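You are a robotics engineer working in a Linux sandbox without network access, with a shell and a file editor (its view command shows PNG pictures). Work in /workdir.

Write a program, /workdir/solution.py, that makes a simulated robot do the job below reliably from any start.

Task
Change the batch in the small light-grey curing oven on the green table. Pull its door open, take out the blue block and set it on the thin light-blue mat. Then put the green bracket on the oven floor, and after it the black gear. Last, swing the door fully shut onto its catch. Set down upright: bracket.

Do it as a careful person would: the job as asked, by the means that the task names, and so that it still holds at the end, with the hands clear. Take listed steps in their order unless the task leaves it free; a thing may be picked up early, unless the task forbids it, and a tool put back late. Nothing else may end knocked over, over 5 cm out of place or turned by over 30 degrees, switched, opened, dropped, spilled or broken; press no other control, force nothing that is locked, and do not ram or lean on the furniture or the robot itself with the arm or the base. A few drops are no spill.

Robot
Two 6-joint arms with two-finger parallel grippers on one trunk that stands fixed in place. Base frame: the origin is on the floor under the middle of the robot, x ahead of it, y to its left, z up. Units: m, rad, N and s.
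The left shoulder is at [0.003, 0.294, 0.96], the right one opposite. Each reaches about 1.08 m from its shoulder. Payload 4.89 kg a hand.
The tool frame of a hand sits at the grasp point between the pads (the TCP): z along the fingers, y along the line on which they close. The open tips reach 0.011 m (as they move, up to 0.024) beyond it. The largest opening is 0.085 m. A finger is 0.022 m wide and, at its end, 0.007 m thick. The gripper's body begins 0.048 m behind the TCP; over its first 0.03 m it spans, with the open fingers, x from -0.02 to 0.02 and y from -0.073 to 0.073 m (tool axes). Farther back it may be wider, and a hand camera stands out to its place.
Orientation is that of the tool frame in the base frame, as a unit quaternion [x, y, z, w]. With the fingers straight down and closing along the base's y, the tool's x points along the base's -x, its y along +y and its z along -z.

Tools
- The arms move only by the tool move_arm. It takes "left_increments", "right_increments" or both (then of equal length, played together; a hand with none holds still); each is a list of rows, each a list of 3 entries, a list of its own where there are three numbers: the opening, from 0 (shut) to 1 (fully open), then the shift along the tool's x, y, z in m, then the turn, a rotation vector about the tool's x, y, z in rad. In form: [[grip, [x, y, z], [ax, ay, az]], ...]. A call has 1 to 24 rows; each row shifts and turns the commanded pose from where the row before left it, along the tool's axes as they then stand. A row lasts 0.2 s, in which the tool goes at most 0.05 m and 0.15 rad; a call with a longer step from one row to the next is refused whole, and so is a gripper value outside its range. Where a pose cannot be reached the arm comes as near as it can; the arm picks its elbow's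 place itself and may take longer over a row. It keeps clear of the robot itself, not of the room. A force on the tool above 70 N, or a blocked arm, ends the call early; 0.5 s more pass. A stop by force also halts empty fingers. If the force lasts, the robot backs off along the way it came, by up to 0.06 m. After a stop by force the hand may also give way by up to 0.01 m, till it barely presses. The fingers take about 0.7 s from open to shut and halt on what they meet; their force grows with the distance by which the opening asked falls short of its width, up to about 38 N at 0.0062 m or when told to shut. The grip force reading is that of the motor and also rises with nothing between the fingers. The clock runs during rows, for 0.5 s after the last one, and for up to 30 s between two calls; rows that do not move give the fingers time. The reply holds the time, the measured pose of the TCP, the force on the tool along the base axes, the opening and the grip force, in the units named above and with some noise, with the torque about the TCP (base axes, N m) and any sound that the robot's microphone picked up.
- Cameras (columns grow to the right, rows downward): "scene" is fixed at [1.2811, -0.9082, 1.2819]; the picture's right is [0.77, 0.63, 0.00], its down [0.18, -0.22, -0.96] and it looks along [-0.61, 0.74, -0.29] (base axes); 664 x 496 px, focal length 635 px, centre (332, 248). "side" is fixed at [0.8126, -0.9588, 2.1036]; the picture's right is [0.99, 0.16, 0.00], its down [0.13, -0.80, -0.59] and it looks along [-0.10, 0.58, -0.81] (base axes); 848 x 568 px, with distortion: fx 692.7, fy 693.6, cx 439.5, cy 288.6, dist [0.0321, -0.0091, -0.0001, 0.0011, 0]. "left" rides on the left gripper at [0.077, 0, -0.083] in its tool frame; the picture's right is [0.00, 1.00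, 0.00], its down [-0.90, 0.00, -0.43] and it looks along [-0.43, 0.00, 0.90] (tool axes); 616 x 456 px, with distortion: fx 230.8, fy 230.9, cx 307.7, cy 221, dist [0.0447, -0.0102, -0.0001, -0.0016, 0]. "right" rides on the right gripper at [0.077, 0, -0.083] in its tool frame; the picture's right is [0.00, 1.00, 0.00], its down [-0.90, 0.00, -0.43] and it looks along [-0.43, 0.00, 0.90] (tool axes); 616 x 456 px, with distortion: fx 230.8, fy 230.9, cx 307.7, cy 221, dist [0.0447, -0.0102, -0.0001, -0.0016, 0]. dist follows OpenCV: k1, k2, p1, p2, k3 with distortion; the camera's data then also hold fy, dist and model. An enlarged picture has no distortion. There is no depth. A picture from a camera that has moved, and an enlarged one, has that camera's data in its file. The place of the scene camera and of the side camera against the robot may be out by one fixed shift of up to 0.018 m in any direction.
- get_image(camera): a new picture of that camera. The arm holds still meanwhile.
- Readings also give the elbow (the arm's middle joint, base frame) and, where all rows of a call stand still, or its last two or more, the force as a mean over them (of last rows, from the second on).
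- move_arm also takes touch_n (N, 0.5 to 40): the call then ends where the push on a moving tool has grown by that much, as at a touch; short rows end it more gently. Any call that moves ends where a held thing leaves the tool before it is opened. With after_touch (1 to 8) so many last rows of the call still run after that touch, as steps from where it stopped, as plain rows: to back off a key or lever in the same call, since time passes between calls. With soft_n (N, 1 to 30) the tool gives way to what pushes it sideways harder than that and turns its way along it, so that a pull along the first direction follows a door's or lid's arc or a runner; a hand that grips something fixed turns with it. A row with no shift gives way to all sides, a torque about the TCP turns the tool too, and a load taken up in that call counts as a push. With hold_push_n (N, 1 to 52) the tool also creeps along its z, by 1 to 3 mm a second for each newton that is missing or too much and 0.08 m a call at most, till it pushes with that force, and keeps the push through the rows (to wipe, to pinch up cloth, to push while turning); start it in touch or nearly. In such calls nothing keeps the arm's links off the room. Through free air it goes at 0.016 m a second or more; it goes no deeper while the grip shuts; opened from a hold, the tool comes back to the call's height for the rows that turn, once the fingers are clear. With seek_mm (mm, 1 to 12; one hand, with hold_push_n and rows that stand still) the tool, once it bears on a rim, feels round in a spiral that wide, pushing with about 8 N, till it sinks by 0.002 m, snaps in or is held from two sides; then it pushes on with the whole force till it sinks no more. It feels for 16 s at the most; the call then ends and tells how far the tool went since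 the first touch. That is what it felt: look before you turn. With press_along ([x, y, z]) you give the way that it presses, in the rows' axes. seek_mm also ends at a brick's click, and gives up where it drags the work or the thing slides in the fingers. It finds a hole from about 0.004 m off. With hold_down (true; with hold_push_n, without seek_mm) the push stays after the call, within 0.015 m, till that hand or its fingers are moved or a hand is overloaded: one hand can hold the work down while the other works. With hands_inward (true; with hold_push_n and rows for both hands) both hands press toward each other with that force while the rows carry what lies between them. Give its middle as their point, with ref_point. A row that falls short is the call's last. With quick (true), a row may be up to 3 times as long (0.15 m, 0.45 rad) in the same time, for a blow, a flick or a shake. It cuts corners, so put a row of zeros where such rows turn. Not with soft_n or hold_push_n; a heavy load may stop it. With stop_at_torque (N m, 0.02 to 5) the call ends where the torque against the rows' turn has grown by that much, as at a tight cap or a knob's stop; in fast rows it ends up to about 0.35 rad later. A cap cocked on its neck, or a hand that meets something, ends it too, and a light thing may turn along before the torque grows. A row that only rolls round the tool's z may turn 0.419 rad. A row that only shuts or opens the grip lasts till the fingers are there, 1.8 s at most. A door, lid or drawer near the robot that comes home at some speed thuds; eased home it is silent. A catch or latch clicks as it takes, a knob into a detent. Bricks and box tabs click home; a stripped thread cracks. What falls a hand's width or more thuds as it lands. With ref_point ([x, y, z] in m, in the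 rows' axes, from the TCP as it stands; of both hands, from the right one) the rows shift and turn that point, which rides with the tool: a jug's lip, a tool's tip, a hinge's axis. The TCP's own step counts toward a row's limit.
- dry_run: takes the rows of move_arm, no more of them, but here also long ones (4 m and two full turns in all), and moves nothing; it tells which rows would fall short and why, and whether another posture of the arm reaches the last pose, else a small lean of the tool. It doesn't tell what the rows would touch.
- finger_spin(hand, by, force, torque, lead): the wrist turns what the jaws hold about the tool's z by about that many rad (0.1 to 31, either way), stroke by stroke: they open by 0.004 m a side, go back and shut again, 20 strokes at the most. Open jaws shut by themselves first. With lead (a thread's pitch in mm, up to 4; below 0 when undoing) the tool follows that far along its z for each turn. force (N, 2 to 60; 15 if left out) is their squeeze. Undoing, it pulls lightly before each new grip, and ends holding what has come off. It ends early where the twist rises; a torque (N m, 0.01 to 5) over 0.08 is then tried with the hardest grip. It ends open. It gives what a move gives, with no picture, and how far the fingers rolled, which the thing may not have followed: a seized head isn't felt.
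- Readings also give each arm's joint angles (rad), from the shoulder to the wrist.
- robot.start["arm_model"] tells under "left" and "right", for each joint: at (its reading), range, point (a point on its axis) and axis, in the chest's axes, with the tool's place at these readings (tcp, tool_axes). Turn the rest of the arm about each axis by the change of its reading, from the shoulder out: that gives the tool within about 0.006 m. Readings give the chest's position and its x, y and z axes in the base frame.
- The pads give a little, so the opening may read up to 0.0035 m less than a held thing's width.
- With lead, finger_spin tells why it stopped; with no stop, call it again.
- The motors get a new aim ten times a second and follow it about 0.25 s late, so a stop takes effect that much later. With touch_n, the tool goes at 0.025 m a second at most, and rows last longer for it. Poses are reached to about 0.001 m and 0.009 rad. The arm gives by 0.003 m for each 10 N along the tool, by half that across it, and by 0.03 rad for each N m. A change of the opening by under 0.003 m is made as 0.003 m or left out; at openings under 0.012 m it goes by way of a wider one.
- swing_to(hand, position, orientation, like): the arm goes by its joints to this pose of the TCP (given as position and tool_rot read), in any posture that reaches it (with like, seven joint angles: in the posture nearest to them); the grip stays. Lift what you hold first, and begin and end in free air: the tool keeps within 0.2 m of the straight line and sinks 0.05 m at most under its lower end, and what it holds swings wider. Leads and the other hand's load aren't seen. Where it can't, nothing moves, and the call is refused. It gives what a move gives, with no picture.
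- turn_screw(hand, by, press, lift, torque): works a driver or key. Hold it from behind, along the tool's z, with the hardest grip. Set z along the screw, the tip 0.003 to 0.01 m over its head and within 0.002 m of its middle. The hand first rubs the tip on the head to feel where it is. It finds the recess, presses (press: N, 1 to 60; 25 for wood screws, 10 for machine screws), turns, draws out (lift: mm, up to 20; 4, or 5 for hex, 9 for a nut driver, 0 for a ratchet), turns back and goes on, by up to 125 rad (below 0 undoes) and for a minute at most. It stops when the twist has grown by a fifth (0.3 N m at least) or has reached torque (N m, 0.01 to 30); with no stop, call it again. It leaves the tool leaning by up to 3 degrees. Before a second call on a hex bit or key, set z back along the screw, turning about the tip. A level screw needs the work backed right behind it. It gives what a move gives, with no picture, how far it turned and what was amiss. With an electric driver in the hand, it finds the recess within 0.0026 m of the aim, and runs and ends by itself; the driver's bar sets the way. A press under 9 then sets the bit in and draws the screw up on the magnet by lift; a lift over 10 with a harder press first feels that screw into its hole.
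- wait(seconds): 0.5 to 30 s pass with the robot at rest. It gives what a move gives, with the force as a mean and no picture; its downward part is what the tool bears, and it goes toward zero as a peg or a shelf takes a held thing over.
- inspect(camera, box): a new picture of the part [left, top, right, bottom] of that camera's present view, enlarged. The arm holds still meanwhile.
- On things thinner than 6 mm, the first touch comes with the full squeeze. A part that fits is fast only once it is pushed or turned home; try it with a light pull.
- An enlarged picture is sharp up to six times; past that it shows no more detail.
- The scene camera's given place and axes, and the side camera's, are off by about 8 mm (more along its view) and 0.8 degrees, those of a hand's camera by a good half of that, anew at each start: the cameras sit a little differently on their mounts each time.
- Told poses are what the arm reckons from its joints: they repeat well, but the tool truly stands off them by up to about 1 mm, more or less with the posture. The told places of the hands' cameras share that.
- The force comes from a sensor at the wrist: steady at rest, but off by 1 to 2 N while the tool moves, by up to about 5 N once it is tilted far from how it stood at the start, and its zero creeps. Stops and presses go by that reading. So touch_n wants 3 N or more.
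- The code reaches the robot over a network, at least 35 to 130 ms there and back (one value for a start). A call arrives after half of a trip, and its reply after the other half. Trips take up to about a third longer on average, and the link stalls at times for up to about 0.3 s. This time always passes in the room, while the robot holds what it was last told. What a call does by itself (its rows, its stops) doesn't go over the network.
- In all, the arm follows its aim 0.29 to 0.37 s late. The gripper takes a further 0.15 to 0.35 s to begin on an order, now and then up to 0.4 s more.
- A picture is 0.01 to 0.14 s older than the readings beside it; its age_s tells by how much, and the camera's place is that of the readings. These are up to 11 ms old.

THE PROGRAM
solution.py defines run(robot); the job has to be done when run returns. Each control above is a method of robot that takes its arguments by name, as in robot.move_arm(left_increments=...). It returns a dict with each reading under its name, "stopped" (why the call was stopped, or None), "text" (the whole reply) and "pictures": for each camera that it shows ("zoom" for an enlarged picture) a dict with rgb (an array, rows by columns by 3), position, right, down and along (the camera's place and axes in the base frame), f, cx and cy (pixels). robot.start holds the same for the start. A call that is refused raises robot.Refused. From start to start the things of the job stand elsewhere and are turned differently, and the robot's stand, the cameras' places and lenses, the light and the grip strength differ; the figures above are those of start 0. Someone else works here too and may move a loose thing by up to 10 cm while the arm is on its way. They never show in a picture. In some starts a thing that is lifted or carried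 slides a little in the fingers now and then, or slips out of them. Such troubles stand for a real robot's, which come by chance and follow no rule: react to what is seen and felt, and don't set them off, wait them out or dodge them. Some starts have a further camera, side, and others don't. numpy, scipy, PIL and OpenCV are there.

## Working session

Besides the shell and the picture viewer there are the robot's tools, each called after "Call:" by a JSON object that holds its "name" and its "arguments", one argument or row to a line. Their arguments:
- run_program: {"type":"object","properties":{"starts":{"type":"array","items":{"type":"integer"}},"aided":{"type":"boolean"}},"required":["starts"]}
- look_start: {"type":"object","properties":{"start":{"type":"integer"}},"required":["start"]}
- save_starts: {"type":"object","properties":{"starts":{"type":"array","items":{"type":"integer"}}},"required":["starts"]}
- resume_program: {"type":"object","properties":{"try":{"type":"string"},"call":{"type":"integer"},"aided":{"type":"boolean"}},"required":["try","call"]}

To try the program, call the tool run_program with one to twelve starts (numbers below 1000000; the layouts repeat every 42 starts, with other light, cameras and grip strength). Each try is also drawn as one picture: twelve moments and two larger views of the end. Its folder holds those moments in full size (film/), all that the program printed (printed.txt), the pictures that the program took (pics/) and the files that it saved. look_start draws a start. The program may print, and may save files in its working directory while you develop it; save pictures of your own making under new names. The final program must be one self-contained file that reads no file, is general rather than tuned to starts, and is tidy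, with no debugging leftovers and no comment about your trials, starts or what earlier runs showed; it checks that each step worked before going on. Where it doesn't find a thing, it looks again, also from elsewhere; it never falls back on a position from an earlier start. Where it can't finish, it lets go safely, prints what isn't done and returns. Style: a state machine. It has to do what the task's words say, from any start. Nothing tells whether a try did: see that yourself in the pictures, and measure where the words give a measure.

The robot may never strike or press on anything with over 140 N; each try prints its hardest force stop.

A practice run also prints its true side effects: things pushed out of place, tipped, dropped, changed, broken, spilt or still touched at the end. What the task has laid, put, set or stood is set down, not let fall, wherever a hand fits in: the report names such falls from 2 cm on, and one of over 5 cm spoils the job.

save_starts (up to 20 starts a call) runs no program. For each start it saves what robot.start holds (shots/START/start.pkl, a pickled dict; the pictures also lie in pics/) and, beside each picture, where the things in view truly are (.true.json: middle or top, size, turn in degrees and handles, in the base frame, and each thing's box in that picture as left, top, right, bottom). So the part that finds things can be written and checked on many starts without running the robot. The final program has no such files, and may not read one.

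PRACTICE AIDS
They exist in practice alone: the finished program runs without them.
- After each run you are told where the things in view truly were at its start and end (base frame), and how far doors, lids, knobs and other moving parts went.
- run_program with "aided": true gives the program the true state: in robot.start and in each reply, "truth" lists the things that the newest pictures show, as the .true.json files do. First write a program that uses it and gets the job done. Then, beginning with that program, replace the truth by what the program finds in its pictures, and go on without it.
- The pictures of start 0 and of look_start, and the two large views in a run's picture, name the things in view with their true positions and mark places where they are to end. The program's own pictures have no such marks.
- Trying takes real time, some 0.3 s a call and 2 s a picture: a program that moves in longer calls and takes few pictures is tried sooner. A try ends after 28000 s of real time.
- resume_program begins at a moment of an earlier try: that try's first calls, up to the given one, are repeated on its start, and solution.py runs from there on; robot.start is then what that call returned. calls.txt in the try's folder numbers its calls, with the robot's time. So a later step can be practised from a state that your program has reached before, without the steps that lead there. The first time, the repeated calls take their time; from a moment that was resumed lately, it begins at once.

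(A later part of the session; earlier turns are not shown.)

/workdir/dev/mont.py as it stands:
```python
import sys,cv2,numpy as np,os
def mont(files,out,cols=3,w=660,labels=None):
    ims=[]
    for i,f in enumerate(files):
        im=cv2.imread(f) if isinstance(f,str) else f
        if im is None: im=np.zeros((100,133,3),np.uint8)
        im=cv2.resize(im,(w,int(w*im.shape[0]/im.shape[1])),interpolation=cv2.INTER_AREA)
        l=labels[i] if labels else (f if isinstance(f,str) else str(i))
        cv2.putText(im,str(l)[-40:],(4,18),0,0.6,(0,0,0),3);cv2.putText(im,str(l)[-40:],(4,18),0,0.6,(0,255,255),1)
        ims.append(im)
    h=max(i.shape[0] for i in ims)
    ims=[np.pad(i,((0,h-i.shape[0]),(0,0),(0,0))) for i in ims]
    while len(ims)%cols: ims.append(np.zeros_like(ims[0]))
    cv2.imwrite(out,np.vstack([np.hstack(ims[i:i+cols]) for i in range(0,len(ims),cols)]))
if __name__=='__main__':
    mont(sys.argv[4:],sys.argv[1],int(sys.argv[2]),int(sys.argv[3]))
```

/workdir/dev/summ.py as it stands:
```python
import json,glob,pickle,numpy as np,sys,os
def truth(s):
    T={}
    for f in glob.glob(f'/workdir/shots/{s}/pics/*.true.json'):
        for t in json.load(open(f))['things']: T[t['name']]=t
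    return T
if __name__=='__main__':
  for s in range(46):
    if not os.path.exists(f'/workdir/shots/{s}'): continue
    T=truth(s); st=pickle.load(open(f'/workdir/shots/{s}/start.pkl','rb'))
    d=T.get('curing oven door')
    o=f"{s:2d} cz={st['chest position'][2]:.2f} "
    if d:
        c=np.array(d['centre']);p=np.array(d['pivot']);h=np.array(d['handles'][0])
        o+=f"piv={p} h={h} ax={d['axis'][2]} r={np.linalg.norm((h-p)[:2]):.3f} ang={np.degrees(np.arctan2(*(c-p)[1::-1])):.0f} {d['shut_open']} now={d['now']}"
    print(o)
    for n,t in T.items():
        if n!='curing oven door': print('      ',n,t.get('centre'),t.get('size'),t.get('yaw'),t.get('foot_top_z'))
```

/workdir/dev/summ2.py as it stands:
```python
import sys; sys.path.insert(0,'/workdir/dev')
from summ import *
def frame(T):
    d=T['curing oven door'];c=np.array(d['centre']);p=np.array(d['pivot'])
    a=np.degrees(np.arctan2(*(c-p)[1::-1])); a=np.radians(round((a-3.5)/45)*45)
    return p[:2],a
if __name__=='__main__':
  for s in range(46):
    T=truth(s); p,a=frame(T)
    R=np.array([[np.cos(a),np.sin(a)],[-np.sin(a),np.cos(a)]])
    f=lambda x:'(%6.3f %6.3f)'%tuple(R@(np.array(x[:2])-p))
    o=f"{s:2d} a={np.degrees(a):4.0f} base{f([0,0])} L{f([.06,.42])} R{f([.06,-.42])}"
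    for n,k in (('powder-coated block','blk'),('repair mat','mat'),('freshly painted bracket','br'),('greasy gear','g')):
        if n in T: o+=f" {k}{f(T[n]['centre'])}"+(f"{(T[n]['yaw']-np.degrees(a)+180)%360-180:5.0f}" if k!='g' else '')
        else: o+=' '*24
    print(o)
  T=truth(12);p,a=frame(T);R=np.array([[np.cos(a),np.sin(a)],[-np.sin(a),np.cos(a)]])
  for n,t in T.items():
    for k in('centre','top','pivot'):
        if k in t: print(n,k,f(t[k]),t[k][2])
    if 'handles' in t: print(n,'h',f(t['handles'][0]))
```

```bash
cd /workdir; cat src/i_job.py
```

```text
# ---------------------------------------------------------------------------
# The job as a state machine: each state does one step, checks it and returns the next state
# ---------------------------------------------------------------------------

# How far the wrist tips ahead and turns outward to look round for the oven.
GAZES = [(0.7, 0.0), (0.6, 0.55), (0.65, -0.7), (0.25, 0.55), (1.0, 0.0)]
# Places of the hand's camera and what it is turned to, in the oven's frame.
SURVEY_VIEWS = [((0.12, -0.30, 1.30), (0.27, -0.02, 1.02)), ((0.20, -0.20, 1.36), (0.18, -0.17, 0.9)),
                ((0.45, -0.38, 1.28), (0.42, -0.05, 0.95)), ((0.72, -0.22, 1.28), (0.45, -0.05, 0.95)),
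                ((0.52, -0.06, 1.26), (0.54, 0.0, 0.9))]
INSIDE_VIEWS = [((0.16, -0.22, 1.14), (0.16, 0.17, 0.94)), ((0.22, -0.08, 1.10), (0.16, 0.17, 0.94))]
SIDE_VIEWS = [((0.09, -0.10, 1.08), (0.22, 0.2, 0.94)), ((0.27, -0.10, 1.08), (0.1, 0.2, 0.94))]
ROUND_ABOUT = [(0.0, -0.10, 0.23), (0.15, -0.10, 0.16), (0.03, -0.21, 0.14), (-0.11, -0.13, 0.17)]
DOOR_VIEWS = [((0.24, -0.30, 1.33), (0.08, -0.10, 1.05)), ((0.36, -0.20, 1.30), (0.10, -0.10, 1.05))]
BACK_OF_FLOOR = list(itertools.product(np.linspace(0.07, 0.25, 5), np.linspace(0.19, 0.31, 4), [FLOOR_Z]))
WIDE_OPEN = np.radians([103, 98, 93])
ENOUGH_EDGES, PLENTY_OF_EDGES, GUARD_N = 100, 160, 10.0
FAINT, CLEAR = 0.3, {False: 0.62, True: 0.5}
MOST_TROUBLES, MOST_ROUNDS, MOST_SHOVES, MOST_STAGINGS, MOST_SHUTTINGS = 12, 80, 12, 6, 3


class Job:
    """What has been done so far, and the states."""

    def __init__(self, robot):
        self.robot = robot
        self.hand, self.other = self.hands = [Hand(robot, side) for side in ("left", "right")]
        self.room = self.planner = self.main = self.thing = self.step = None
        self.mounts, self.gazes, self.trail, self.doubted = {}, list(GAZES), [], []
        self.surveyed = self.holding = self.at_handle = self.door_unsure = self.reviewed = False
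        self.latched = True
        self.unsure, self.strayed, self.dropped = set(), set(), set()
        self.count = collections.Counter()
        self.overview = [self.view(picture, camera) for camera, picture in robot.start["pictures"].items()]

    # --- Looking ---

    def view(self, picture, camera):
        view = View(picture, camera)
        view.T = nudged(view.told, self.mounts.get(camera, np.zeros(6)))
        view.in_front = [hand.balls(0.003) for hand in self.hands]
        view.door = self.room.door if self.room else 0.0
        return view

    def picture(self, hand, spot=None):
        """A view from the hand's camera. If the points `spot` lie in the dark, it is enlarged there, which exposes it anew."""
        hand.rest()
        reply = self.robot.get_image(camera=hand.side)
        view = self.view(reply["pictures"][hand.side], hand.side)
        box = None if spot is None else dark_part(view, spot)
        if box:
            debug_view(view, reply, self, "dim")  # DBG
            view = self.view(self.robot.inspect(camera=hand.side, box=box)["pictures"]["zoom"], hand.side)
        debug_view(view, reply, self)  # DBG
        return view

    def look(self, places, gap, spot=None):
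        """Views from those of the places that the arm can get to."""
        views = []
        for eye, target in places:
            posture = self.planner.viewpoint(np.array(eye), np.array(target), gap)
            if posture is not None:
                self.hand.travel(self.planner.route(posture, max(gap, 0.03)))
                debug_tag("round" if len(places) == 4 and gap < 0.03 else "inside" if gap == 0.02 else "door" if places is DOOR_VIEWS else "close" if gap < 0.03 else "search" if self.surveyed else "survey")  # DBG
                views.append(self.picture(self.hand, spot))
        return views

    def spot_of(self, thing):
        """The points at which a picture has to be bright enough to show the thing's colour; the black gear needs none."""
        return None if thing is self.room.gear else thing.core()

    def note(self, thing, T):
        thing.T = T
        self.unsure.discard(thing)
        self.strayed.discard(thing)
        return True

    def recognise(self, thing, views, in_oven, near=None):
        """Notes where the thing stands if the views show it; faintly will do at the very place where it is expected."""
        found = find_thing(self.room, views, thing, in_oven, near) if views else None
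        found = debug_found(self, thing, found, in_oven)  # DBG
        if found is None:
            return False
        T, match = found
        expected = near is not None and thing not in self.strayed and pose_gap(T, near)[0] < 0.015
        return match > (FAINT if expected else CLEAR[in_oven]) and self.note(thing, T)

    def look_closely(self, thing):
        """Looks for the thing standing round its last place, and anew at what lies about it."""
        room = self.room
        if room.in_oven(thing.T):
            return self.recognise(thing, self.look(INSIDE_VIEWS, 0.02, self.spot_of(thing)), True, thing.T)
        at = room.local(thing.T)[:3, 3]
        views = self.look([(at + offset, at) for offset in ((0.0, -0.05, 0.27), (0.09, -0.13, 0.24))], 0.025)
        if views and thing is room.block:
            room.mat = find_mat(room, views)
        if not self.recognise(thing, views, False, thing.T):
            return False
        if self.surveyed and thing is not room.block:
            room.clutter = Clutter(room.oven, np.minimum(room.clutter.heights, clutter_heights(room, views)))
        return True

    def examine(self, thing):
        """Looks for the thing from several sides of its last place, however it may lie there."""
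        room = self.room
        at = apply(room.local(thing.T), thing.middle)
        deep = room.in_oven(thing.T) and at[1] > 0.08
        turn = rot_z((0.0, 0.5, -0.4)[self.count["examinations"] % 3])
        self.count["examinations"] += 1
        places = INSIDE_VIEWS + SIDE_VIEWS if deep else [(at + turn @ offset, at) for offset in ROUND_ABOUT]
        views = self.look(places, 0.022, self.spot_of(thing))
        found = find_lying(room, views, thing, thing.T) if views else None
        debug_lying(self, thing, found)  # DBG
        return found is not None and found[1] > CLEAR[deep] and self.note(thing, found[0])

    def look_at(self, thing):
        if thing in self.strayed or not self.room.stands(thing.T):
            return self.examine(thing)
        return self.look_closely(thing) or self.examine(thing)

    def seek(self, thing):
        """Looks for the thing at its last place, then in the oven and over the whole table. Tells whether it is found."""
        room, last = self.room, thing.T
        if last is not None and self.look_at(thing):
            return True
        searches = [(INSIDE_VIEWS, 0.02, None), (INSIDE_VIEWS[1:] + SIDE_VIEWS, 0.02, apply(room.oven, BACK_OF_FLOOR))]
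        for places, gap, spot in searches * int(room.door > OPEN_ENOUGH) + [(SURVEY_VIEWS[1:], 0.04, None)]:
            views, in_oven = self.look(places, gap, spot), places[0] in INSIDE_VIEWS
            found = find_thing(room, views, thing, in_oven) if views else None
            found = debug_found(self, thing, found, in_oven)  # DBG
            if found and found[1] > FAINT:
                thing.T = found[0]
                if self.look_at(thing) if found[1] > CLEAR[in_oven] else self.examine(thing):
                    return True
        thing.T = last
        self.unsure.add(thing)
        return False

    def still_there(self):
        """Whether the hand's camera shows the thing where it is expected; less strictly if it was doubted there in vain."""
        thing = self.thing
        in_vain = sum(pose_gap(T, thing.T)[0] < 0.012 for T in self.doubted)
        if in_vain > 1:
            return True
        debug_tag("check")  # DBG
        offset, match = seen_offset(self.room, self.picture(self.hand, self.spot_of(thing)), thing)
        debug_note("still there", thing.name, round(offset, 4), match and round(match, 2))  # DBG
        if match is None or (offset < 0.014 and match > 0.1 if in_vain else offset < 0.008 and match > 0.3):
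            return True
        self.doubted.append(thing.T)
        return False

    # --- Small steps ---

    def work_with(self, hand):
        self.hand, self.other = hand, self.hands[hand is self.hands[0]]
        self.planner = Planner(self.room, self.hand, self.other)

    def go_to(self, T, opening):
        """Takes the hand through free air to a pose, where it opens as asked."""
        self.hand.grip(min(self.hand.opening, opening))
        self.hand.travel(self.planner.route(self.hand.arm.inverse(T)[0][0]))
        self.hand.grip(opening)

    def reach(self, way_in, opening):
        """Brings the hand to the thing, looking on the way. If the thing has moved, it goes back and returns False."""
        self.go_to(way_in[0], opening)
        self.unsure.add(self.thing)
        poses = through(way_in, 0.02)
        near = max(1, int(np.argmax(np.linalg.norm(poses[:, :3, 3] - poses[-1, :3, 3], axis=1) < 0.06)))
        for first, end in ((1, 1), (1, near), (near, len(poses))):
            self.hand.follow(poses[first:end], touch_n=GUARD_N)
            if not self.still_there():
                self.hand.follow(poses[:end - 1][::-1])
                return False
        return True

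    def holds(self, width, skew=0.0):
        """Whether the fingers have stopped on something of this width; taken askew, it may stay askew between them."""
        return -0.0045 < self.hand.width() - width < 0.003 + 0.05 * abs(skew)

    def holds_thing(self):
        return self.holds(self.step.grasp.width, self.step.grasp.skew)

    def swing_door(self, ends):
        """Takes the handle and leads the door round its hinge."""
        hand, room = self.hand, self.room
        swing = self.planner.swing(room.door, ends, room.door == 0 and self.count["pulls"] > 2)
        self.go_to(backed(swing.holds[0], 0.07), HANDLE_OPENING)
        self.at_handle = self.door_unsure = True
        hand.heard_click = False
        hand.line(swing.holds[0], touch_n=GUARD_N)
        hand.grip(0.0)
        stages = np.digitize(swing.angles, np.radians([2.7, 7, 45]))
        for part in np.split(np.arange(len(stages)), np.union1d([1], np.flatnonzero(np.diff(stages)) + 1)):
            hand.follow(swing.holds[part])
            if not self.holds(2 * HANDLE_RADIUS):
                raise Trouble("the fingers don't hold the door's handle")
            room.door = swing.angles[part[-1]]

    def is_placed(self, thing):
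        room = self.room
        if thing.T is None or thing in self.strayed | self.dropped:
            return False
        outline = apply(thing.T, thing.skin)
        if thing is room.block:
            return not room.in_oven(thing.T) and room.mat_margin(outline).min() > 0.01 and room.door_gap(thing, thing.T) > 0.012
        inside = apply(np.linalg.inv(room.oven), outline)[:, 1].min() > DOOR_HI[1] + 0.012
        return inside and room.in_oven(thing.T) and room.stands(thing.T)

    # --- States: getting to know the room ---

    def find_oven(self):
        oven, _, edges = best_oven(self.overview, oven_guesses(self.overview))
        debug_oven(self.robot, oven, f"first {edges:.0f}")  # DBG
        if edges < PLENTY_OF_EDGES and self.gazes:
            return self.glance
        if edges < ENOUGH_EDGES:
            return self.give_up
        self.room = Room(oven)
        stand = apply(oven, (0.16, -0.65, 0.96))
        self.main = min(self.hands, key=lambda hand: np.linalg.norm(hand.arm.base - stand))
        self.work_with(self.main)
        for hand in self.hands:
            hand.arm.spare(self.room.table_top(), hand.joints()[0])
        return self.park

    def glance(self):
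        """Each arm rises, draws in and turns its wrist for a further view; the room being unknown, it never sinks."""
        lean, aside = self.gazes.pop(0)
        for hand, other in (self.hands, self.hands[::-1]):
            start = hand.joints()
            way = np.linspace(start, (start[0], -0.35, 1.4, 1.05 + lean, np.pi / 2 + aside, 0.0), 20)
            heights = hand.arm.forward(way)[:, 2, 3]
            gaps = Space(hand.arm, [Boxes(np.eye(4), ROBOT_BODY), Balls(*other.balls(0.0))], hand.opening).gaps(way)
            if heights.min() > min(heights[0], OVEN_HI[2] + 0.15) - 0.005 and gaps.min() > min(gaps[0], 0.03) - 0.005:
                hand.travel(way[[0, -1]])
                self.overview.append(self.picture(hand))
        return self.find_oven

    def park(self):
        planner = Planner(self.room, self.other, self.hand)
        self.other.travel(planner.route(planner.parking(), 0.05))
        return self.choose if self.surveyed else self.survey

    def survey(self):
        room, seen = self.room, {}
        for _ in range(2):
            missing = [place for place in SURVEY_VIEWS if not seen.get(place)]
            seen.update({place: self.look([place], 0.045) for place in missing})
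            views = sum(seen.values(), [])
            if not views:
                raise Trouble("the arm can't get to look at the table")
            if missing:
                oven, mounts, edges = best_oven(views, [room.oven])
                debug_oven(self.robot, oven, f"survey {len(views)} {edges:.0f}")  # DBG
                if edges < ENOUGH_EDGES:
                    self.overview += views
                    self.room = None
                    raise Trouble("the oven isn't where it seemed to be")
                room.oven, self.mounts = oven, mounts
                room.tone = table_tone(room, views)
                room.mat = find_mat(room, views)
                self.hand.arm.spare(room.table_top(), self.hand.joints()[0])
        if room.mat is None:
            raise Trouble("the mat isn't to be seen")
        room.mat_tone = mat_tone(room, views)
        for thing in (room.bracket, room.gear):
            self.recognise(thing, views, False)
            if not self.seek(thing):
                raise Trouble(f"the {thing.name} isn't to be seen")
        room.clutter = Clutter(room.oven, clutter_heights(room, views))
        self.unsure.add(room.block)
        self.surveyed = True
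        return self.choose

    # --- States: the job ---

    def choose(self):
        """Picks the first step that is still to be done."""
        room = self.room
        self.count["rounds"] += 1
        if self.count["rounds"] > MOST_ROUNDS or self.count["troubles"] > MOST_TROUBLES:
            return self.give_up
        if self.door_unsure:
            return self.check_door
        waiting = [thing for thing in room.things if not self.is_placed(thing)]
        if not waiting:
            if room.door == 0 and self.latched:
                return self.withdraw
            return self.shut_door if self.reviewed else self.review
        self.reviewed = False
        if room.door < OPEN_ENOUGH:
            waiting = [thing for thing in (room.bracket, room.gear)
                       if thing in self.strayed or room.door_gap(thing, thing.T) < 0.012]
            if not waiting:
                return self.open_door
        self.thing = waiting[0]
        return self.locate if self.thing in self.unsure else self.plan

    def open_door(self):
        self.count["pulls"] += 1
        self.swing_door(WIDE_OPEN)
        return self.leave_handle

    def leave_handle(self):
        self.at_handle = False
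        self.latched |= self.hand.heard_click
        self.hand.grip(HANDLE_OPENING)
        self.hand.line(backed(self.hand.aim, 0.07))
        return self.check_door

    def check_door(self):
        self.hand.grip(0.0)
        views = self.look(DOOR_VIEWS, 0.04)
        if not views:
            raise Trouble("the door isn't to be seen")
        angle = door_angle(self.room, views)
        debug_door(self, angle)  # DBG
        if abs(angle - self.room.door) > rad(3):
            self.room.door = angle if angle > rad(1.6) else 0.0
        self.latched &= self.room.door == 0
        self.door_unsure = False
        return self.choose

    def locate(self):
        self.hand.grip(0.0)
        if not self.seek(self.thing) and not self.is_placed(self.thing):
            raise Trouble(f"the {self.thing.name} isn't to be seen")
        return self.choose if self.hand is self.main else self.change_hands

    def plan(self):
        room, thing = self.room, self.thing
        most = MOST_SHOVES if thing is room.block else MOST_STAGINGS
        self.step = self.planner.next_step(thing, self.count[thing] < most)
        if self.step is None and not room.in_oven(thing.T) and self.count[thing] < most:
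            self.count[thing] += 1
            return self.change_hands
        if self.step is None:
            self.unsure.add(thing)
            raise Trouble(f"there is no way to move the {thing.name}")
        debug_plan(self)  # DBG
        if isinstance(self.step, Shove):
            return self.shove
        self.count[thing] += thing is not room.block and not room.in_oven(self.step.carry[-1])
        return self.approach

    def change_hands(self):
        """The arms trade roles: the second one fetches what the main one can't take, then gives way again."""
        self.work_with(self.other)
        self.park()
        return self.choose if self.hand is self.main else self.fetch

    def fetch(self):
        if self.thing is self.room.block:
            self.step = self.planner.next_step(self.thing, False)
        else:
            self.step = self.planner.staging(self.thing, Planner(self.room, self.other, self.hand))
        if self.step is None:
            self.unsure.add(self.thing)
            raise Trouble(f"neither arm can take the {self.thing.name}")
        debug_plan(self)  # DBG
        return self.approach

    def shove(self):
        """Draws or turns the block on the oven's floor toward a pose in which it can be grasped."""
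        hand, shove = self.hand, self.step
        if not self.reach(shove.way_in, 0.0):
            return self.locate
        self.count[self.thing] += 1
        if shove.presses:
            if not hand.lower(0.016, 4.0):
                raise Trouble("the fingertips didn't meet the block")
            sunk = hand.aim[2, 3] - shove.stroke[0][2, 3]
            hand.follow(shifted(shove.stroke[1:], sunk * UP), hold_push_n=6.0, press_along=(-hand.aim[2, :3]).tolist())
        else:
            hand.line(*shove.stroke, step=0.005, touch_n=2 * GUARD_N)
        self.thing.T = shove.end
        hand.line(*shove.way_out)
        return self.locate

    def approach(self):
        return self.grasp if self.reach(self.step.way_in, self.step.grasp.opening) else self.locate

    def grasp(self):
        self.strayed.add(self.thing)
        self.hand.grip(0.0)
        if not self.holds_thing():
            raise Trouble(f"the fingers didn't get hold of the {self.thing.name}")
        self.holding = True
        return self.carry

    def carry(self):
        hand, move = self.hand, self.step
        for before, T in zip(move.carry, move.carry[1:-1]):
            self.trail.append(hand.aim)
            debug_drop(self, before, T)  # DBG
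            if before is move.carry[0]:
                hand.line(T @ move.grasp.hold, step=0.004)
            elif self.room.in_oven(before) or self.room.in_oven(T):
                hand.line(T @ move.grasp.hold, step=0.02, touch_n=1.5 * GUARD_N)
            else:
                hand.line(T @ move.grasp.hold, step=0.02)
            if not self.holds_thing():
                raise Trouble(f"the {self.thing.name} has slipped from the fingers")
            debug_carried(self)  # DBG
        self.trail = []
        return self.set_down

    def set_down(self):
        hand, move, thing = self.hand, self.step, self.thing
        if not hand.lower(hand.aim[2, 3] - move.way_out[0][2, 3] + 0.009, 4.0):
            raise Trouble(f"the {thing.name} met nothing to stand on")
        debug_note("set down dz", round(hand.aim[2, 3] - move.way_out[0][2, 3], 4))  # DBG
        hand.grip(move.grasp.opening)
        self.holding, thing.T = False, move.carry[-1]
        self.strayed.discard(thing)
        self.dropped.discard(thing)
        hand.line(*move.way_out[1:], touch_n=GUARD_N)
        return self.locate

    def review(self):
        """Makes sure, before the door is shut, that all three things are where they belong."""
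        room = self.room
        self.hand.grip(0.0)
        if room.door > OPEN_ENOUGH:
            views = self.look(INSIDE_VIEWS, 0.02)
            for thing in (room.bracket, room.gear):
                if not self.recognise(thing, views, True, thing.T):
                    self.seek(thing)
        self.seek(room.block)
        self.reviewed = True
        return self.choose

    def shut_door(self):
        hand = self.hand
        self.count["shuttings"] += 1
        if self.count["shuttings"] > MOST_SHUTTINGS:
            return self.give_up
        self.swing_door([0.0])
        home = shifted(hand.aim, 0.012 * self.room.oven[:3, 1])
        hand.feel(between(hand.aim, home, 0.001), touch_n=12.0 if hand.heard_click else 40.0)
        debug_note("click", hand.heard_click)  # DBG
        return self.leave_handle

    def withdraw(self):
        """Takes the hand well away and makes sure that the door has left the block on the mat."""
        block = self.room.block
        self.recognise(block, self.look(SURVEY_VIEWS[1:2], 0.04), False, block.T)
        if not self.is_placed(block):
            return self.choose
        print("Done: the block is on the mat, the bracket and the gear are in the oven, and its door is shut.")

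    # --- States: when a step has failed ---

    def after(self, trouble):
        """The next step toward an empty hand in free air."""
        print(f"Trouble: {str(trouble)[:120]}")
        debug_note("TROUBLE", trouble)  # DBG
        self.count["troubles"] += 1
        if self.at_handle:
            return self.leave_handle
        if self.holding:
            return self.put_back if self.trail else self.let_go
        return self.draw_back if self.count["troubles"] <= MOST_TROUBLES + 2 else self.give_up

    def put_back(self):
        """Takes the held thing back along the way that it came."""
        trail, self.trail = self.trail, []
        if self.holds_thing():
            self.hand.line(*trail[:0:-1], step=0.02, touch_n=2 * GUARD_N)
        return self.let_go

    def let_go(self):
        """Lowers the thing till it stands, if it is still in the fingers."""
        held = self.hand.aim @ np.linalg.inv(self.step.grasp.hold)
        self.holding, self.thing.T = False, self.room.under(held)
        if self.hand.width() > 0.003:
            self.hand.lower(self.hand.aim[2, 3] - TABLE_Z, 4.0)
        elif held[2, 3] - self.thing.T[2, 3] > 0.025:
            self.dropped.add(self.thing)
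        return self.draw_back

    def draw_back(self):
        hand = self.hand
        if hand.opening == 0 and hand.width() > 0.002:
            hand.grip(min(hand.width() + 0.025, MAX_OPENING))
        if self.surveyed:
            hand.line(*self.planner.retreat(self.thing), touch_n=2 * GUARD_N)
        if self.count["troubles"] > MOST_TROUBLES:
            return self.give_up
        if not self.surveyed:
            return self.park if self.room else self.find_oven
        return self.choose if hand is self.main else self.change_hands

    def give_up(self):
        room = self.room
        if not self.surveyed:
            print("Not done: nothing was moved, as the oven, the mat, the bracket and the gear weren't all found.")
            return
        undone = [f"the {thing.name} isn't {'on the mat' if thing is room.block else 'in the oven'}"
                  for thing in room.things if not self.is_placed(thing)]
        undone += ["the door isn't known to be shut on its catch"] * (self.door_unsure or not self.latched)
        print("Not done: " + "; ".join(undone or ["the hand isn't clear of the door"]) + ".")


def run(robot):
    job = Job(robot)
    state = job.find_oven
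    while state:
        debug_state(job, state)  # DBG
        try:
            state = state()
        except (Trouble, robot.Refused) as trouble:
            state = job.after(trouble)
```

```bash
cd /workdir; cat src/g_sight.py
```

```text
# ---------------------------------------------------------------------------
# Seeing the loose things, the mat and the clutter
# ---------------------------------------------------------------------------

# For each brightness, the blueness that parts the block from the glow it casts on the oven's walls.
BLUE_ENOUGH = (4, 8, 16, 24, 32, 64, 128, 200, 255), (0.4, 0.62, 0.88, 0.92, 0.82, 0.56, 0.46, 0.38, 0.3)
REST_BONUS = 1.08


def in_sight(room, view, points):
    """Which points of the oven's frame the view can show."""
    return (sample(view.unblocked(), view, apply(room.oven, points)) > 0.5) & ~shielded(room.local(view.T)[:3, 3], points, view.door)


def tones(view):
    """Brightness, and the logarithms of red and of blue over green, with the grain smoothed out."""
    rgb = cv2.GaussianBlur(view.rgb.astype(np.float32), (0, 0), 1.0 if view.f[0] < 300 else 2.0) + 1.0
    return np.dstack([rgb.max(-1), np.log(rgb[..., 0] / rgb[..., 1]), np.log(rgb[..., 2] / rgb[..., 1])])


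def dark_part(view, points):
    """The box of the picture round points that it shows only dimly, or None if they are well lit or out of view."""
    pixels = view.project(points)
    shown = view.inside(pixels)
    if shown.mean() < 0.5 or np.percentile(sample(tones(view), view, points)[shown, 0], 80) > 50:
        return None
    low, high = pixels[shown].min(0), pixels[shown].max(0)
    margin = 25 + 0.25 * (high - low).max()
    return np.clip([low - margin, high + margin], 0, view.size).astype(int).ravel().tolist()


def usual_tone(room, views, points):
    """The usual brightness and tint at points of the oven's frame, in the views of one camera."""
    return np.median(np.vstack([sample(tones(view), view, apply(room.oven, points))[in_sight(room, view, points)]
                                for view in views]), 0)


def table_tone(room, views):
    return usual_tone(room, views, np.array(list(itertools.product(np.arange(0.42, 0.8, 0.01), np.arange(-0.3, -0.1, 0.01), [TABLE_Z]))))


def mat_tone(room, views):
    points = np.array(list(itertools.product(*np.linspace(-0.9 * MAT_HALF, 0.9 * MAT_HALF, 21).T, [0.0])))
    return usual_tone(room, views, apply(room.local(room.mat), points))


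def likeness(room, view, name):
    """How much each pixel looks like the named thing, from 0 to 1."""
    tone = tones(view)
    light, red, blue = tone[..., 0] / room.tone[0], tone[..., 1] - room.tone[1], tone[..., 2] - room.tone[2]
    if name == "block":
        return ramp((blue - 0.5 * red) / np.interp(tone[..., 0], *BLUE_ENOUGH), 0.82, 1.18)
    if name == "glaring block":
        pale = ramp(tone[..., 2] - room.mat_tone[2], 0.04, 0.08) * ramp(tone[..., 2] + 0.4 * tone[..., 1], -0.01, 0.02)
        return pale * ramp(tone[..., 0] / room.mat_tone[0], 0.6, 0.75)
    if name == "bracket":
        return ramp(-red, 0.2, 0.4) * ramp(-blue, 0.0, 0.2)
    if name == "gear":
        return ramp(light, 0.55, 0.35) * ramp(np.hypot(red, blue - 0.1), 0.55, 0.35)
    mat = ramp(blue - red, 0.05, 0.11) * ramp(np.hypot(red + 0.08, blue - 0.16), 0.24, 0.18) * ramp(light, 0.45, 0.6) * (red < 0.02)
    if name == "mat":
        return np.maximum(mat, cv2.blur(view.rgb[..., 1:].min(-1), (3, 3)) > 238)
    table = ramp(np.abs(red), 0.09, 0.05) * ramp(np.abs(blue), 0.14, 0.09) * ramp(light, 0.25, 0.4)
    return np.maximum(mat, table * (1 - 0.6 * ramp(tone[..., 0], 235, 250)))


def from_above(room, view, image, z):
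    """The image laid out on the table's cells at height z; NaN where the view can't show them."""
    points = np.insert(Clutter.cells(), 2, z, -1)
    return np.where(in_sight(room, view, points), sample(image.astype(np.float32), view, apply(room.oven, points)), np.nan)


def mat_votes(room, views, z):
    votes = np.array([from_above(room, view, likeness(room, view, "mat"), z) - 0.5 for view in views])
    return (np.nansum(votes, 0) / np.maximum(np.isfinite(votes).sum(0), 1)).astype(np.float32)


def find_mat(room, views):
    """The mat's pose; the one known so far, if any, unless the views clearly show another."""
    votes = mat_votes(room, views, MAT_Z)
    votes[Clutter.cells()[..., 1] > OVEN_LO[1] + 0.01] = -0.5
    square = np.stack(np.meshgrid(*[np.arange(-25, 26) * Clutter.CELL] * 2, indexing="ij"), -1)
    best = (0.2, room.mat)
    if room.mat is not None:
        shape = ramp(room.mat_margin(apply(room.oven, np.insert(Clutter.cells(), 2, MAT_Z, -1))), -0.005, 0.005)
        best = (max(0.2, (votes * shape).sum() * Clutter.CELL ** 2 / (4 * MAT_HALF.prod()) + 0.03), room.mat)
    for yaw in np.radians(np.arange(0, 180, 2)):
        shape = ramp((MAT_HALF - np.abs(square @ rot_z(yaw)[:2, :2])).min(-1), -0.005, 0.005)
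        score = cv2.filter2D(votes, -1, (shape / shape.sum()).astype(np.float32), borderType=cv2.BORDER_CONSTANT)
        i, j = np.unravel_index(score.argmax(), score.shape)
        best = max(best, (score[i, j], room.oven @ flat_pose(Clutter.X[i], Clutter.Y[j], MAT_Z, yaw)), key=lambda fit: fit[0])
    return best[1]


def clutter_heights(room, views):
    """How high other things stand on the table: each cell is filled up to where the views see past it onto bare ground."""
    cells = np.insert(Clutter.cells(), 2, MAT_Z, -1)
    grounds = [cv2.erode(likeness(room, view, "ground"), np.ones((3, 3))) for view in views]
    filled, heights = np.ones(cells.shape[:2], bool), np.zeros(cells.shape[:2])
    for z in TABLE_Z + np.arange(0.004, 0.25, Clutter.CELL):
        filled &= np.nansum([from_above(room, view, ground, z) for view, ground in zip(views, grounds)], 0) < 0.7
        heights += filled * Clutter.CELL
    x, y, _ = np.moveaxis(cells, -1, 0)
    heights = np.where(y < 0.05, np.minimum(heights, 0.11), heights) * ((y > -0.305) & (x > np.where(y > -0.005, 0.415, 0.0)))
    inside = room.mat_margin(apply(room.oven, cells))
    heights = np.where(inside > -0.015, 0.017 * (inside > 0.015) * (mat_votes(room, views, MAT_Z + 0.004) < 0.1), heights)
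    apart = np.min([thing.obstacle().distance(apply(room.oven, cells)) for thing in (room.bracket, room.gear)], 0)
    heights[apart < 0.014] = 0
    heights[(apart < 0.06) & ~ndimage.binary_opening(heights > 0, np.ones((4, 4)))] = 0
    return heights


class Patch:
    """The part of a view round a thing: 1 where it shows the thing's colour, -1 where not, 0 where it's blocked."""

    def __init__(self, view, evidence, centre):
        self.view = view
        pixels = view.project(centre + np.array(list(itertools.product((-0.09, 0.09), (-0.09, 0.09), (0.0, 0.06)))))
        self.corner, far = np.clip([pixels.min(0), pixels.max(0)], -20, view.size + 20)
        self.scale = 200 / max((far - self.corner).max(), 1)
        size = np.maximum((far - self.corner) * self.scale, 1).astype(int).tolist()
        self.values = cv2.warpAffine(evidence, self.scale * np.column_stack([np.eye(2), -self.corner]), size)
        depth = max((centre - view.T[:3, 3]) @ view.T[:3, 2], 0.1)
        self.pixel = depth / (view.f[0] * self.scale)
        self.weight = self.pixel ** 2 / depth

    def outline(self, thing, T):
        mask = np.zeros(self.values.shape, np.uint8)
        pixels = ((self.view.project(apply(T, thing.corners)) - self.corner) * self.scale * 8).round().astype(np.int32)
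        for part in np.split(pixels, len(thing.parts)):
            cv2.fillConvexPoly(mask, cv2.convexHull(part), 1, shift=3)
        return mask

    def score(self, thing, T):
        return self.weight * cv2.sumElems(cv2.copyTo(self.values, self.outline(thing, T)))[0]

    def match(self, thing, T):
        """The share of the thing's outline that its colour fills, less that of a rim round it; None if too little shows."""
        inner = self.outline(thing, T)
        distance = cv2.distanceTransform(1 - inner, cv2.DIST_L2, 3) * self.pixel
        shown = self.values != 0
        if (inner * shown).sum() * self.pixel ** 2 < 0.0009:
            return None
        rim = (distance > 0.004) & (distance < 0.016) & shown
        return float((self.values[(inner > 0) & shown] > 0).mean() - (self.values[rim] > 0).sum() / max(rim.sum(), 1))


def joint_match(patches, thing, T):
    """How well the better half of the patches match a pose; None if none shows enough of it."""
    matches = sorted(m for m in (patch.match(thing, T) for patch in patches) if m is not None)
    return float(np.mean(matches[len(matches) // 2 - (len(matches) == 2):])) if matches else None


def climb(score, x, steps):
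    """The nearest top of a score, by trying steps along each axis and halving them."""
    x, top = np.array(x, float), score(x)
    for size in (1, 0.5, 0.25, 0.125):
        moves = np.vstack([np.diag(steps), -np.diag(steps)]) * size
        moves = moves[moves.any(1)]
        for _ in range(12):
            before = top
            for move in moves:
                value = score(x + move)
                if value > top:
                    x, top = x + move, value
            if top == before:
                break
    return top, x


def beside(room, view, lo, hi):
    """1 for the pixels that look past a box of the oven's frame, else 0."""
    mask = np.ones(view.rgb.shape[:2], np.float32)
    pixels = view.project(apply(room.oven, list(itertools.product(*np.linspace(lo, hi, 8).T))))
    pixels = pixels[view.inside(pixels, -400)]
    if len(pixels):
        cv2.fillConvexPoly(mask, cv2.convexHull(pixels.round().astype(np.int32)), 0.0)
    return mask


def evidence_of(room, view, thing, in_oven):
    """For each pixel, from 1 where it shows the thing to -1 where it doesn't; 0 where it can't tell."""
    alike, shown = likeness(room, view, thing.name), view.unblocked()
    if thing is room.block:
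        alike = np.maximum(alike, likeness(room, view, "glaring block") * beside(room, view, OVEN_LO, OVEN_HI))
    if thing is not room.gear:
        shown *= tones(view)[..., 0] > 3.5
    elif in_oven:
        shown *= beside(room, view, (CAVITY_HI[0], OVEN_LO[1], 0.935), (OVEN_HI[0], OVEN_LO[1], OVEN_HI[2]))
    else:
        shown *= beside(room, view, OVEN_LO + 0.035 * UP, OVEN_HI)
    return ((2 * alike - 0.999) * shown).astype(np.float32)


def find_thing(room, views, thing, in_oven, near=None):
    """The pose of an upright thing in the oven or on the table and how well it matches the views, or None."""
    z = FLOOR_Z if in_oven else TABLE_Z
    evidence = [evidence_of(room, view, thing, in_oven) for view in views]
    votes = np.array([from_above(room, view, image, z + rise) for view, image in zip(views, evidence) for rise in (0.005, 0.02)])
    votes = np.nansum(votes + 1, 0) / (np.isfinite(votes).sum(0) + 1)
    votes = ndimage.gaussian_filter(votes, 1.5) - 0.8 * ndimage.gaussian_filter(votes, 4)
    x, y = np.moveaxis(Clutter.cells(), -1, 0)
    region = (x > 0.03) & (x < 0.29) & (y > 0.02) & (y < 0.35) if in_oven else (y > -0.39) & (y < np.where(x > 0.41, 0.2, 0.01))
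    if near is not None:
        region &= np.linalg.norm(Clutter.cells() - room.local(near)[:2, 3], axis=-1) < 0.14
    votes *= region
    peaks = np.argwhere((votes == ndimage.maximum_filter(votes, 5)) & (votes > max(0.05, 0.4 * votes.max())))
    centres = [apply(room.oven, (x[i, j], y[i, j], z)) for i, j in peaks[np.argsort(-votes[tuple(peaks.T)])[:4]]]
    found = []
    for centre in centres + ([] if near is None else [np.append(near[:2, 3], z)]):
        above = apply(np.linalg.inv(room.oven), centre + 0.02 * UP)[None]
        patches = [Patch(view, image, centre) for view, image in zip(views, evidence) if in_sight(room, view, above)[0]]

        def score(p):
            return sum(patch.score(thing, flat_pose(p[0], p[1], z, p[2])) for patch in patches)

        steps = (0.006, 0.006, 0.0 if thing.is_round else 0.16)
        _, p = max((climb(score, (*centre[:2], yaw), steps) for yaw in thing.yaws), key=lambda fit: fit[0])
        T = flat_pose(p[0], p[1], z if in_oven else room.level(np.append(p[:2], z)), p[2])
        match = joint_match(patches, thing, T)
        outline = apply(room.local(T), thing.corners)[:, :2]
        within = (outline > (CAVITY_LO[0] - 0.008, -0.06)).all() and (outline < CAVITY_HI[:2] + 0.008).all()
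        if match is not None and (within or not in_oven):
            found.append((T, match))
    return max(found, key=lambda fit: fit[1], default=None)


def coloured_spots(room, views, evidence, near):
    """The points round a place at which the views best agree to show a lump of a thing's colour."""
    cells = np.moveaxis(np.mgrid[-26:27, -26:27, -3.5:18], 0, -1) * 0.006 + (*room.local(near)[:2, 3], TABLE_Z)
    votes = np.array([sample(image, view, apply(room.oven, cells)) * in_sight(room, view, cells) for view, image in zip(views, evidence)])
    solid = ramp(np.minimum(votes, 1.5 * votes).sum(0), 0.8, 0.8 * max(len(views), 2))
    lumps = ndimage.gaussian_filter(solid, 1.8) - ndimage.gaussian_filter(solid, 5)
    peaks = np.argwhere((lumps == ndimage.maximum_filter(lumps, 9)) & (lumps > max(0.04, 0.35 * lumps.max())))
    spots = []
    for peak in peaks[np.argsort(-lumps[tuple(peaks.T)])[:3]]:
        weights = solid * (np.linalg.norm(cells - cells[tuple(peak)], axis=-1) < 0.055)
        spots.append(apply(room.oven, np.average(cells.reshape(-1, 3), 0, weights.ravel())))
    return spots


def fit_lying(room, patches, thing, spot):
    """The thing's pose near a point: at rest on level ground, unless a leaning one fits clearly better."""

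    def score(T):
        return sum(patch.score(thing, T) for patch in patches)

    def best_climbs(posed, firsts, steps, count):
        firsts = sorted(firsts, key=lambda p: -score(posed(p)))[:count]
        return [posed(climb(lambda p: score(posed(p)), p, steps)[1]) for p in firsts]

    def leaning(p):
        R = Rotation.from_rotvec(p[3:6]).as_matrix() @ Rotation.from_rotvec(p[6:]).as_matrix()
        return pose(R, spot + p[:3] - R @ thing.middle)

    def possible(T):
        x, y, z = apply(room.local(T), thing.skin).T
        return z.min() > TABLE_Z - 0.006 and not ((x < OVEN_HI[0]) & (y > OVEN_LO[1] + 0.005) & (z < FLOOR_Z - 0.006)).any()

    turns = Rotation.random(600, random_state=0).as_rotvec()
    fits = [(score(T), T) for T in best_climbs(leaning, np.hstack([np.zeros((600, 6)), turns]), [0.006] * 3 + [0.2] * 3 + [0] * 3, 8)]
    for z, up in itertools.product((room.level(spot), FLOOR_Z), thing.ups):
        rest, firsts = thing.rest(up), [(*spot[:2], yaw) for yaw in np.arange(12) * np.pi / 6]
        for T in best_climbs(lambda p: flat_pose(p[0], p[1], z, p[2]) @ rest, firsts, (0.006, 0.006, 0.2), 3):
            if z < FLOOR_Z or room.in_oven(flat_pose(*apply(T, thing.middle)[:2], z, 0.0)):
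                fits.append((REST_BONUS * score(T), T))
    debug_fits(thing, fits, possible)  # DBG
    T = max(fits, key=lambda fit: (possible(fit[1]), fit[0]))[1]
    face_down = thing is room.block and T[:3, 2] @ (UP - 0.2 * room.oven[:3, 1]) < 0
    return T @ pose(np.diag([1.0, -1.0, -1.0]), (0, 0, 0.025)) if face_down else T


def find_lying(room, views, thing, near):
    """The pose of a thing that lies anyhow round a place and how well it matches the views, or None."""
    x, y, _ = room.local(near)[:3, 3]
    evidence = [evidence_of(room, view, thing, x < CAVITY_HI[0] + 0.03 and y > -0.07) for view in views]
    found = []
    for spot in coloured_spots(room, views, evidence, near):
        patches = [Patch(view, image, spot - 0.03 * UP) for view, image in zip(views, evidence)
                   if in_sight(room, view, apply(np.linalg.inv(room.oven), spot)[None])[0]]
        if len(patches) > 1:
            T = fit_lying(room, patches, thing, spot)
            found.append((T, joint_match(patches, thing, T) or 0.0))
            if found[-1][1] > 0.85:
                break
    return max(found, key=lambda fit: fit[1], default=None)


def door_angle(room, views):
    """The angle at which the door's edges best fit those in the views."""
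    (x0, x1), faces, ends = (0.03, 0.2956), (0.0046, 0.0179), (0.9306, 1.1681)
    edges = [((x0, y, z), (x1, y, z)) for y in faces for z in ends] + [((x1, y, ends[0]), (x1, y, ends[1])) for y in faces]
    edges += [(HANDLE + (x, 0, -0.055), HANDLE + (x, 0, 0.055)) for x in (-HANDLE_RADIUS, HANDLE_RADIUS)]
    marks = np.concatenate([np.linspace(a, b, 14) for a, b in edges])
    along = np.repeat([np.subtract(b, a) for a, b in edges], 14, 0)
    angles = np.radians(np.arange(0, 108, 0.5))
    turns = np.array([rot_z(angle) for angle in angles])
    points, score = marks @ turns, np.zeros(len(angles))
    for view in views:
        grey = cv2.GaussianBlur(view.grey(), (0, 0), 1.3)
        slopes = sample(np.dstack(np.gradient(grey)), view, apply(room.oven, points))
        tangent = view.project(apply(room.oven, points + 1e-3 * along @ turns)) - view.project(apply(room.oven, points))
        tangent /= np.linalg.norm(tangent, axis=-1, keepdims=True) + 1e-12
        across = np.abs(slopes[..., 0] * tangent[..., 0] - slopes[..., 1] * tangent[..., 1])
        lengthwise = np.abs(slopes[..., 0] * tangent[..., 1] + slopes[..., 1] * tangent[..., 0])
        shown = sample(view.unblocked(), view, apply(room.oven, points)) > 0.5
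        eye = room.local(view.T)[:3, 3]
        shown &= ~hidden(eye, points, np.array(oven_walls()))
        shown &= ~np.array([hidden(turn @ eye, marks, [(DOOR_LO + 0.004, DOOR_HI - 0.004)]) for turn in turns])
        score += ((ramp(across - 2 * lengthwise, 0.5, 5) - 0.25) * shown).sum(1)
    return float(angles[np.argmax(score)])


def seen_offset(room, view, thing):
    """How far across the line of sight the view shows the thing from its place, and how well it matches there."""
    patch = Patch(view, evidence_of(room, view, thing, room.in_oven(thing.T)), thing.T[:3, 3])
    _, shift = climb(lambda p: patch.score(thing, shifted(thing.T, view.T[:3, :2] @ p)), (0.0, 0.0), (0.004, 0.004))
    return float(np.linalg.norm(shift)), patch.match(thing, thing.T)
```

```bash
cd /workdir; cat dev/ends.py; cat dev/lib.py; ls runs/049_start286/pics | grep png | head -120 | tr '\n' ' '; head -30 runs/049_start286/calls.txt
```

```text
import sys,glob,re
from PIL import Image, ImageDraw
# last pictures the program took: review (2 inside + 2 of the block), door views, final view
rows=[]
for d in sys.argv[1:]:
    fs=sorted(glob.glob(f'/workdir/runs/{d}/pics/*.png'),key=lambda f:int(re.match(r'\d+',f.split('/')[-1]).group()))
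    rows.append([(d,f) for f in (fs[-7],fs[-6],fs[-5],fs[-1])])
W=Image.new('RGB',(4*400,len(rows)*296))
for j,r in enumerate(rows):
    for k,(d,f) in enumerate(r):
        im=Image.open(f).convert('RGB').resize((400,296)).point(lambda v:255*(v/255)**0.7);ImageDraw.Draw(im).text((4,4),d+' '+f.split('/')[-1],fill='yellow');W.paste(im,(400*k,296*j))
W.save('/workdir/dev/m1.png')
import sys,glob,pickle,json,os,importlib
sys.path.insert(0,'/workdir/dev')
src=''.join(open(f).read() for f in sorted(glob.glob('/workdir/src/*.py')))
open('/workdir/dev/_all.py','w').write(src)
from _all import *
import _all as S
from summ import truth
from summ2 import frame
from mont import mont
def start(s): return pickle.load(open(f'/workdir/shots/{s}/start.pkl','rb'))
def oven_true(s):
    p,a=frame(truth(s)); return flat_pose(p[0],p[1],0,a)
def load_view(png,cam=None):
    d=json.load(open(png[:-4]+'.json')); d['rgb']=cv2.imread(png)[:,:,::-1]
    return View(d,cam or png[:-4].split('_')[-1])
def joints(st,side): return np.delete(np.array(st[side+'_joint angles']),2)
def canvas(v,k=2): return cv2.resize(v.rgb[:,:,::-1],None,fx=k,fy=k,interpolation=cv2.INTER_CUBIC)
def dline(im,v,a,b,col=(0,0,255),k=2):
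    p=v.project(np.linspace(a,b,20)); p=p[v.inside(p,-300)]
    if len(p)>1: cv2.polylines(im,[np.round(((p+.5)*k-.5)*16).astype(np.int32)],False,col,1,cv2.LINE_AA,4)
def dbox(im,v,T,lo,hi,col=(0,0,255),k=2):
    import itertools
    C=np.array(list(itertools.product(*zip(lo,hi))));W=apply(T,C)
    for i in range(8):
        for j in range(i):
            if bin(i^j).count('1')==1: dline(im,v,W[i],W[j],col,k)
def dballs(im,v,C,r,col=(0,255,0),k=2):
    p=v.project(C); d=(C-v.T[:3,3])@v.T[:3,2]
    m=np.zeros(im.shape[:2],np.uint8)
    for a,b,c in zip(p,r,d):
        if c>0.05 and v.inside(a,-200): cv2.circle(m,tuple(np.round((a+.5)*k-.5).astype(int).tolist()),int(round(b*v.f[0]/c*k)),255,-1)
    cs,_=cv2.findContours(m,cv2.RETR_LIST,cv2.CHAIN_APPROX_NONE); cv2.drawContours(im,cs,-1,col,1)
def ortho(v,O,axis,val,ra,rb,res=0.001,gamma=1,grid=0.02):
    a=np.arange(ra[0],ra[1],res);b=np.arange(rb[1],rb[0],-res);A,B=np.meshgrid(a,b)
    P=np.insert(np.stack([A,B],-1),axis,val,axis=-1);p=v.project(apply(O,P)).astype(np.float32)
    im=cv2.remap(v.rgb[:,:,::-1],p[...,0],p[...,1],cv2.INTER_CUBIC);im=(255*(im/255.)**gamma).astype(np.uint8)
    o=im.copy()
    for x in np.arange(np.ceil(ra[0]/grid)*grid,ra[1],grid):
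        i=int(round((x-ra[0])/res));cv2.line(o,(i,0),(i,len(b)),(0,0,255),1);cv2.putText(im,'%.2f'%x,(i+2,len(b)-5),0,.4,(0,0,255),1)
    for y in np.arange(np.ceil(rb[0]/grid)*grid,rb[1],grid):
        i=int(round((rb[1]-y)/res));cv2.line(o,(0,i),(len(a),i),(0,0,255),1);cv2.putText(im,'%.2f'%y,(2,i-2),0,.4,(0,0,255),1)
    return cv2.addWeighted(im,.7,o,.3,0)

def robot_balls(st,reading,camera):
    out=[]
    for side in('left','right'):
        a=Arm(side,st);w=reading[side+'_grip_width']
        parts=a.balls(joints(reading,side),np.vstack([hand_balls(w),finger_balls(w)]))
        out+=[(m[0],r+0.003) for m,r in parts]
    return out
def start_views(s):
    st=start(s);V=[View(p,c) for c,p in st['pictures'].items()]
    for v in V: v.in_front=robot_balls(st,st,v.camera)
    return V
def oven_err(O,s):
    D=np.linalg.inv(oven_true(s))@O
    return np.r_[(apply(D,(0.2,0.02,0))[:2]-(0.2,0.02))*1000,np.degrees(yaw_of(D))].round(1)
ALL=sorted(int(x) for x in os.listdir('/workdir/shots'))
def run_views(d):
    out=[]
    with open(f'/workdir/runs/{d}/views.pkl','rb') as f:
        while True:
            try: tag,dd,tr=pickle.load(f)
            except EOFError: break
            v=View.__new__(View);v.__dict__.update(dd);v.door=dd.get('door',0 if tag in('survey','close','start','fixed') else rad(99));v.rgb=cv2.imdecode(np.frombuffer(dd['rgb'],np.uint8),1);v.tag=tag;v.truth={t['name']:t for t in tr};out.append(v)
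    return out
def run_start(d): return int(d.split('start')[1])
def run_oven(d): return oven_true(run_start(d)%42)
def RUNS(): return sorted(os.path.basename(os.path.dirname(f)) for f in glob.glob('/workdir/runs/*/views.pkl') if '012_start7' not in f)
TN={'block':'powder-coated block','bracket':'freshly painted bracket','gear':'greasy gear','mat':'repair mat','strap':'strap buckle','wood':'wooden box corner'}
def tpose(t,name=None): return flat_pose(t['centre'][0],t['centre'][1],t['foot_top_z'][0],rad(t['yaw']))
def all_truth(V):
    T={}
    for v in V[::-1]: T.update(v.truth)
    return T
def room_at(v):
    c=v.ctx;room=Room(c['oven']);room.mat=c['mat'];room.tone=c['tone'];room.door=v.door
    for t in room.things: t.T=c['things'][t.name]
    room.clutter=Clutter(room.oven,c['heights'].astype(float))
    return room
def tmask(v,th,T,er=0):
    m=np.zeros(v.rgb.shape[:2],np.uint8)
    for part in th.parts: cv2.fillConvexPoly(m,cv2.convexHull(v.project(apply(T,part)).round().astype(np.int32)),1)
    if er>0: m=cv2.erode(m,np.ones((2*er+1,)*2,np.uint8))
    if er<0: m=cv2.dilate(m,np.ones((-2*er+1,)*2,np.uint8))
    return m>0
def NEW(k=16): return [d for d in RUNS() if int(d[:3])>=k]
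def load_run(d):
    "views with the final mounts, and a room factory"
    V=run_views(d);c=V[-1].ctx
    for v in V: v.T=nudged(v.told,c['mounts'][v.camera])
    r=room_at(V[-1]);mt=mat_tone(r,[v for v in V if v.tag=='survey'])
    def at(v):
        room=room_at(v);room.oven,room.mat,room.tone,room.mat_tone=r.oven,r.mat,r.tone,mt
        return room
    return V,at
000_left.png 000_right.png 000_scene.png 000_side.png 005_right.png 009_right.png 012_right.png 016_right.png 019_right.png 023_right.png 026_right.png 030_right.png 033_right.png 055_right.png 058_right.png 062_right.png 065_right.png 069_right.png 072_right.png 076_right.png 080_right.png 083_right.png 084_zoom.png 092_right.png 095_right.png 099_right.png 1002_right.png 1005_right.png 1008_right.png 1009_zoom.png 1013_right.png 1014_zoom.png 1017_right.png 1018_zoom.png 1021_right.png 1024_right.png 1027_right.png 1030_right.png 1033_right.png 1036_right.png 1039_right.png 103_right.png 1042_right.png 1046_right.png 1049_right.png 1052_right.png 1055_right.png 1058_right.png 1061_right.png 1064_right.png 1065_zoom.png 1069_right.png 106_right.png 1070_zoom.png 1073_right.png 1074_zoom.png 1077_right.png 1080_right.png 1083_right.png 1086_right.png 1089_right.png 1092_right.png 1095_right.png 1098_right.png 1102_right.png 1105_right.png 1108_right.png 1111_right.png 1114_right.png 1117_right.png 1120_right.png 1121_zoom.png 1124_right.png 1125_zoom.png 1128_right.png 1129_zoom.png 1133_right.png 1136_right.png 1139_right.png 113_right.png 1142_right.png 1145_right.png 1148_right.png 1151_right.png 1154_right.png 1157_right.png 1160_right.png 1163_right.png 1166_right.png 1169_right.png 1172_right.png 1175_right.png 1176_zoom.png 1179_right.png 117_right.png 1180_zoom.png 1183_right.png 1184_zoom.png 1187_right.png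 1190_right.png 1193_right.png 1197_right.png 1200_right.png 1203_right.png 1206_right.png 1209_right.png 120_right.png 1213_right.png 1216_right.png 1219_right.png 1222_right.png 1225_right.png 1228_right.png 1231_right.png 1232_zoom.png 1235_right.png 1236_zoom.png 1239_right.png 1240_zoom.png 1243_right.png 1 6.0 s move_arm
2 8.4 s move_arm
3 9.4 s wait
4 9.4 s get_image
5 11.8 s move_arm
6 12.9 s wait
7 12.9 s get_image
8 15.3 s move_arm
9 16.3 s wait
10 16.4 s get_image
11 21.7 s move_arm
12 22.8 s wait
13 22.8 s get_image
14 25.0 s move_arm
15 26.0 s wait
16 26.1 s get_image
17 31.0 s move_arm
18 32.0 s wait
19 32.0 s get_image
20 33.9 s move_arm
21 34.9 s wait
22 35.0 s get_image
23 37.7 s move_arm
24 38.7 s wait
25 38.8 s get_image
26 40.5 s move_arm
27 41.6 s wait
28 41.6 s get_image
29 46.0 s move_arm
30 51.9 s move_arm
```

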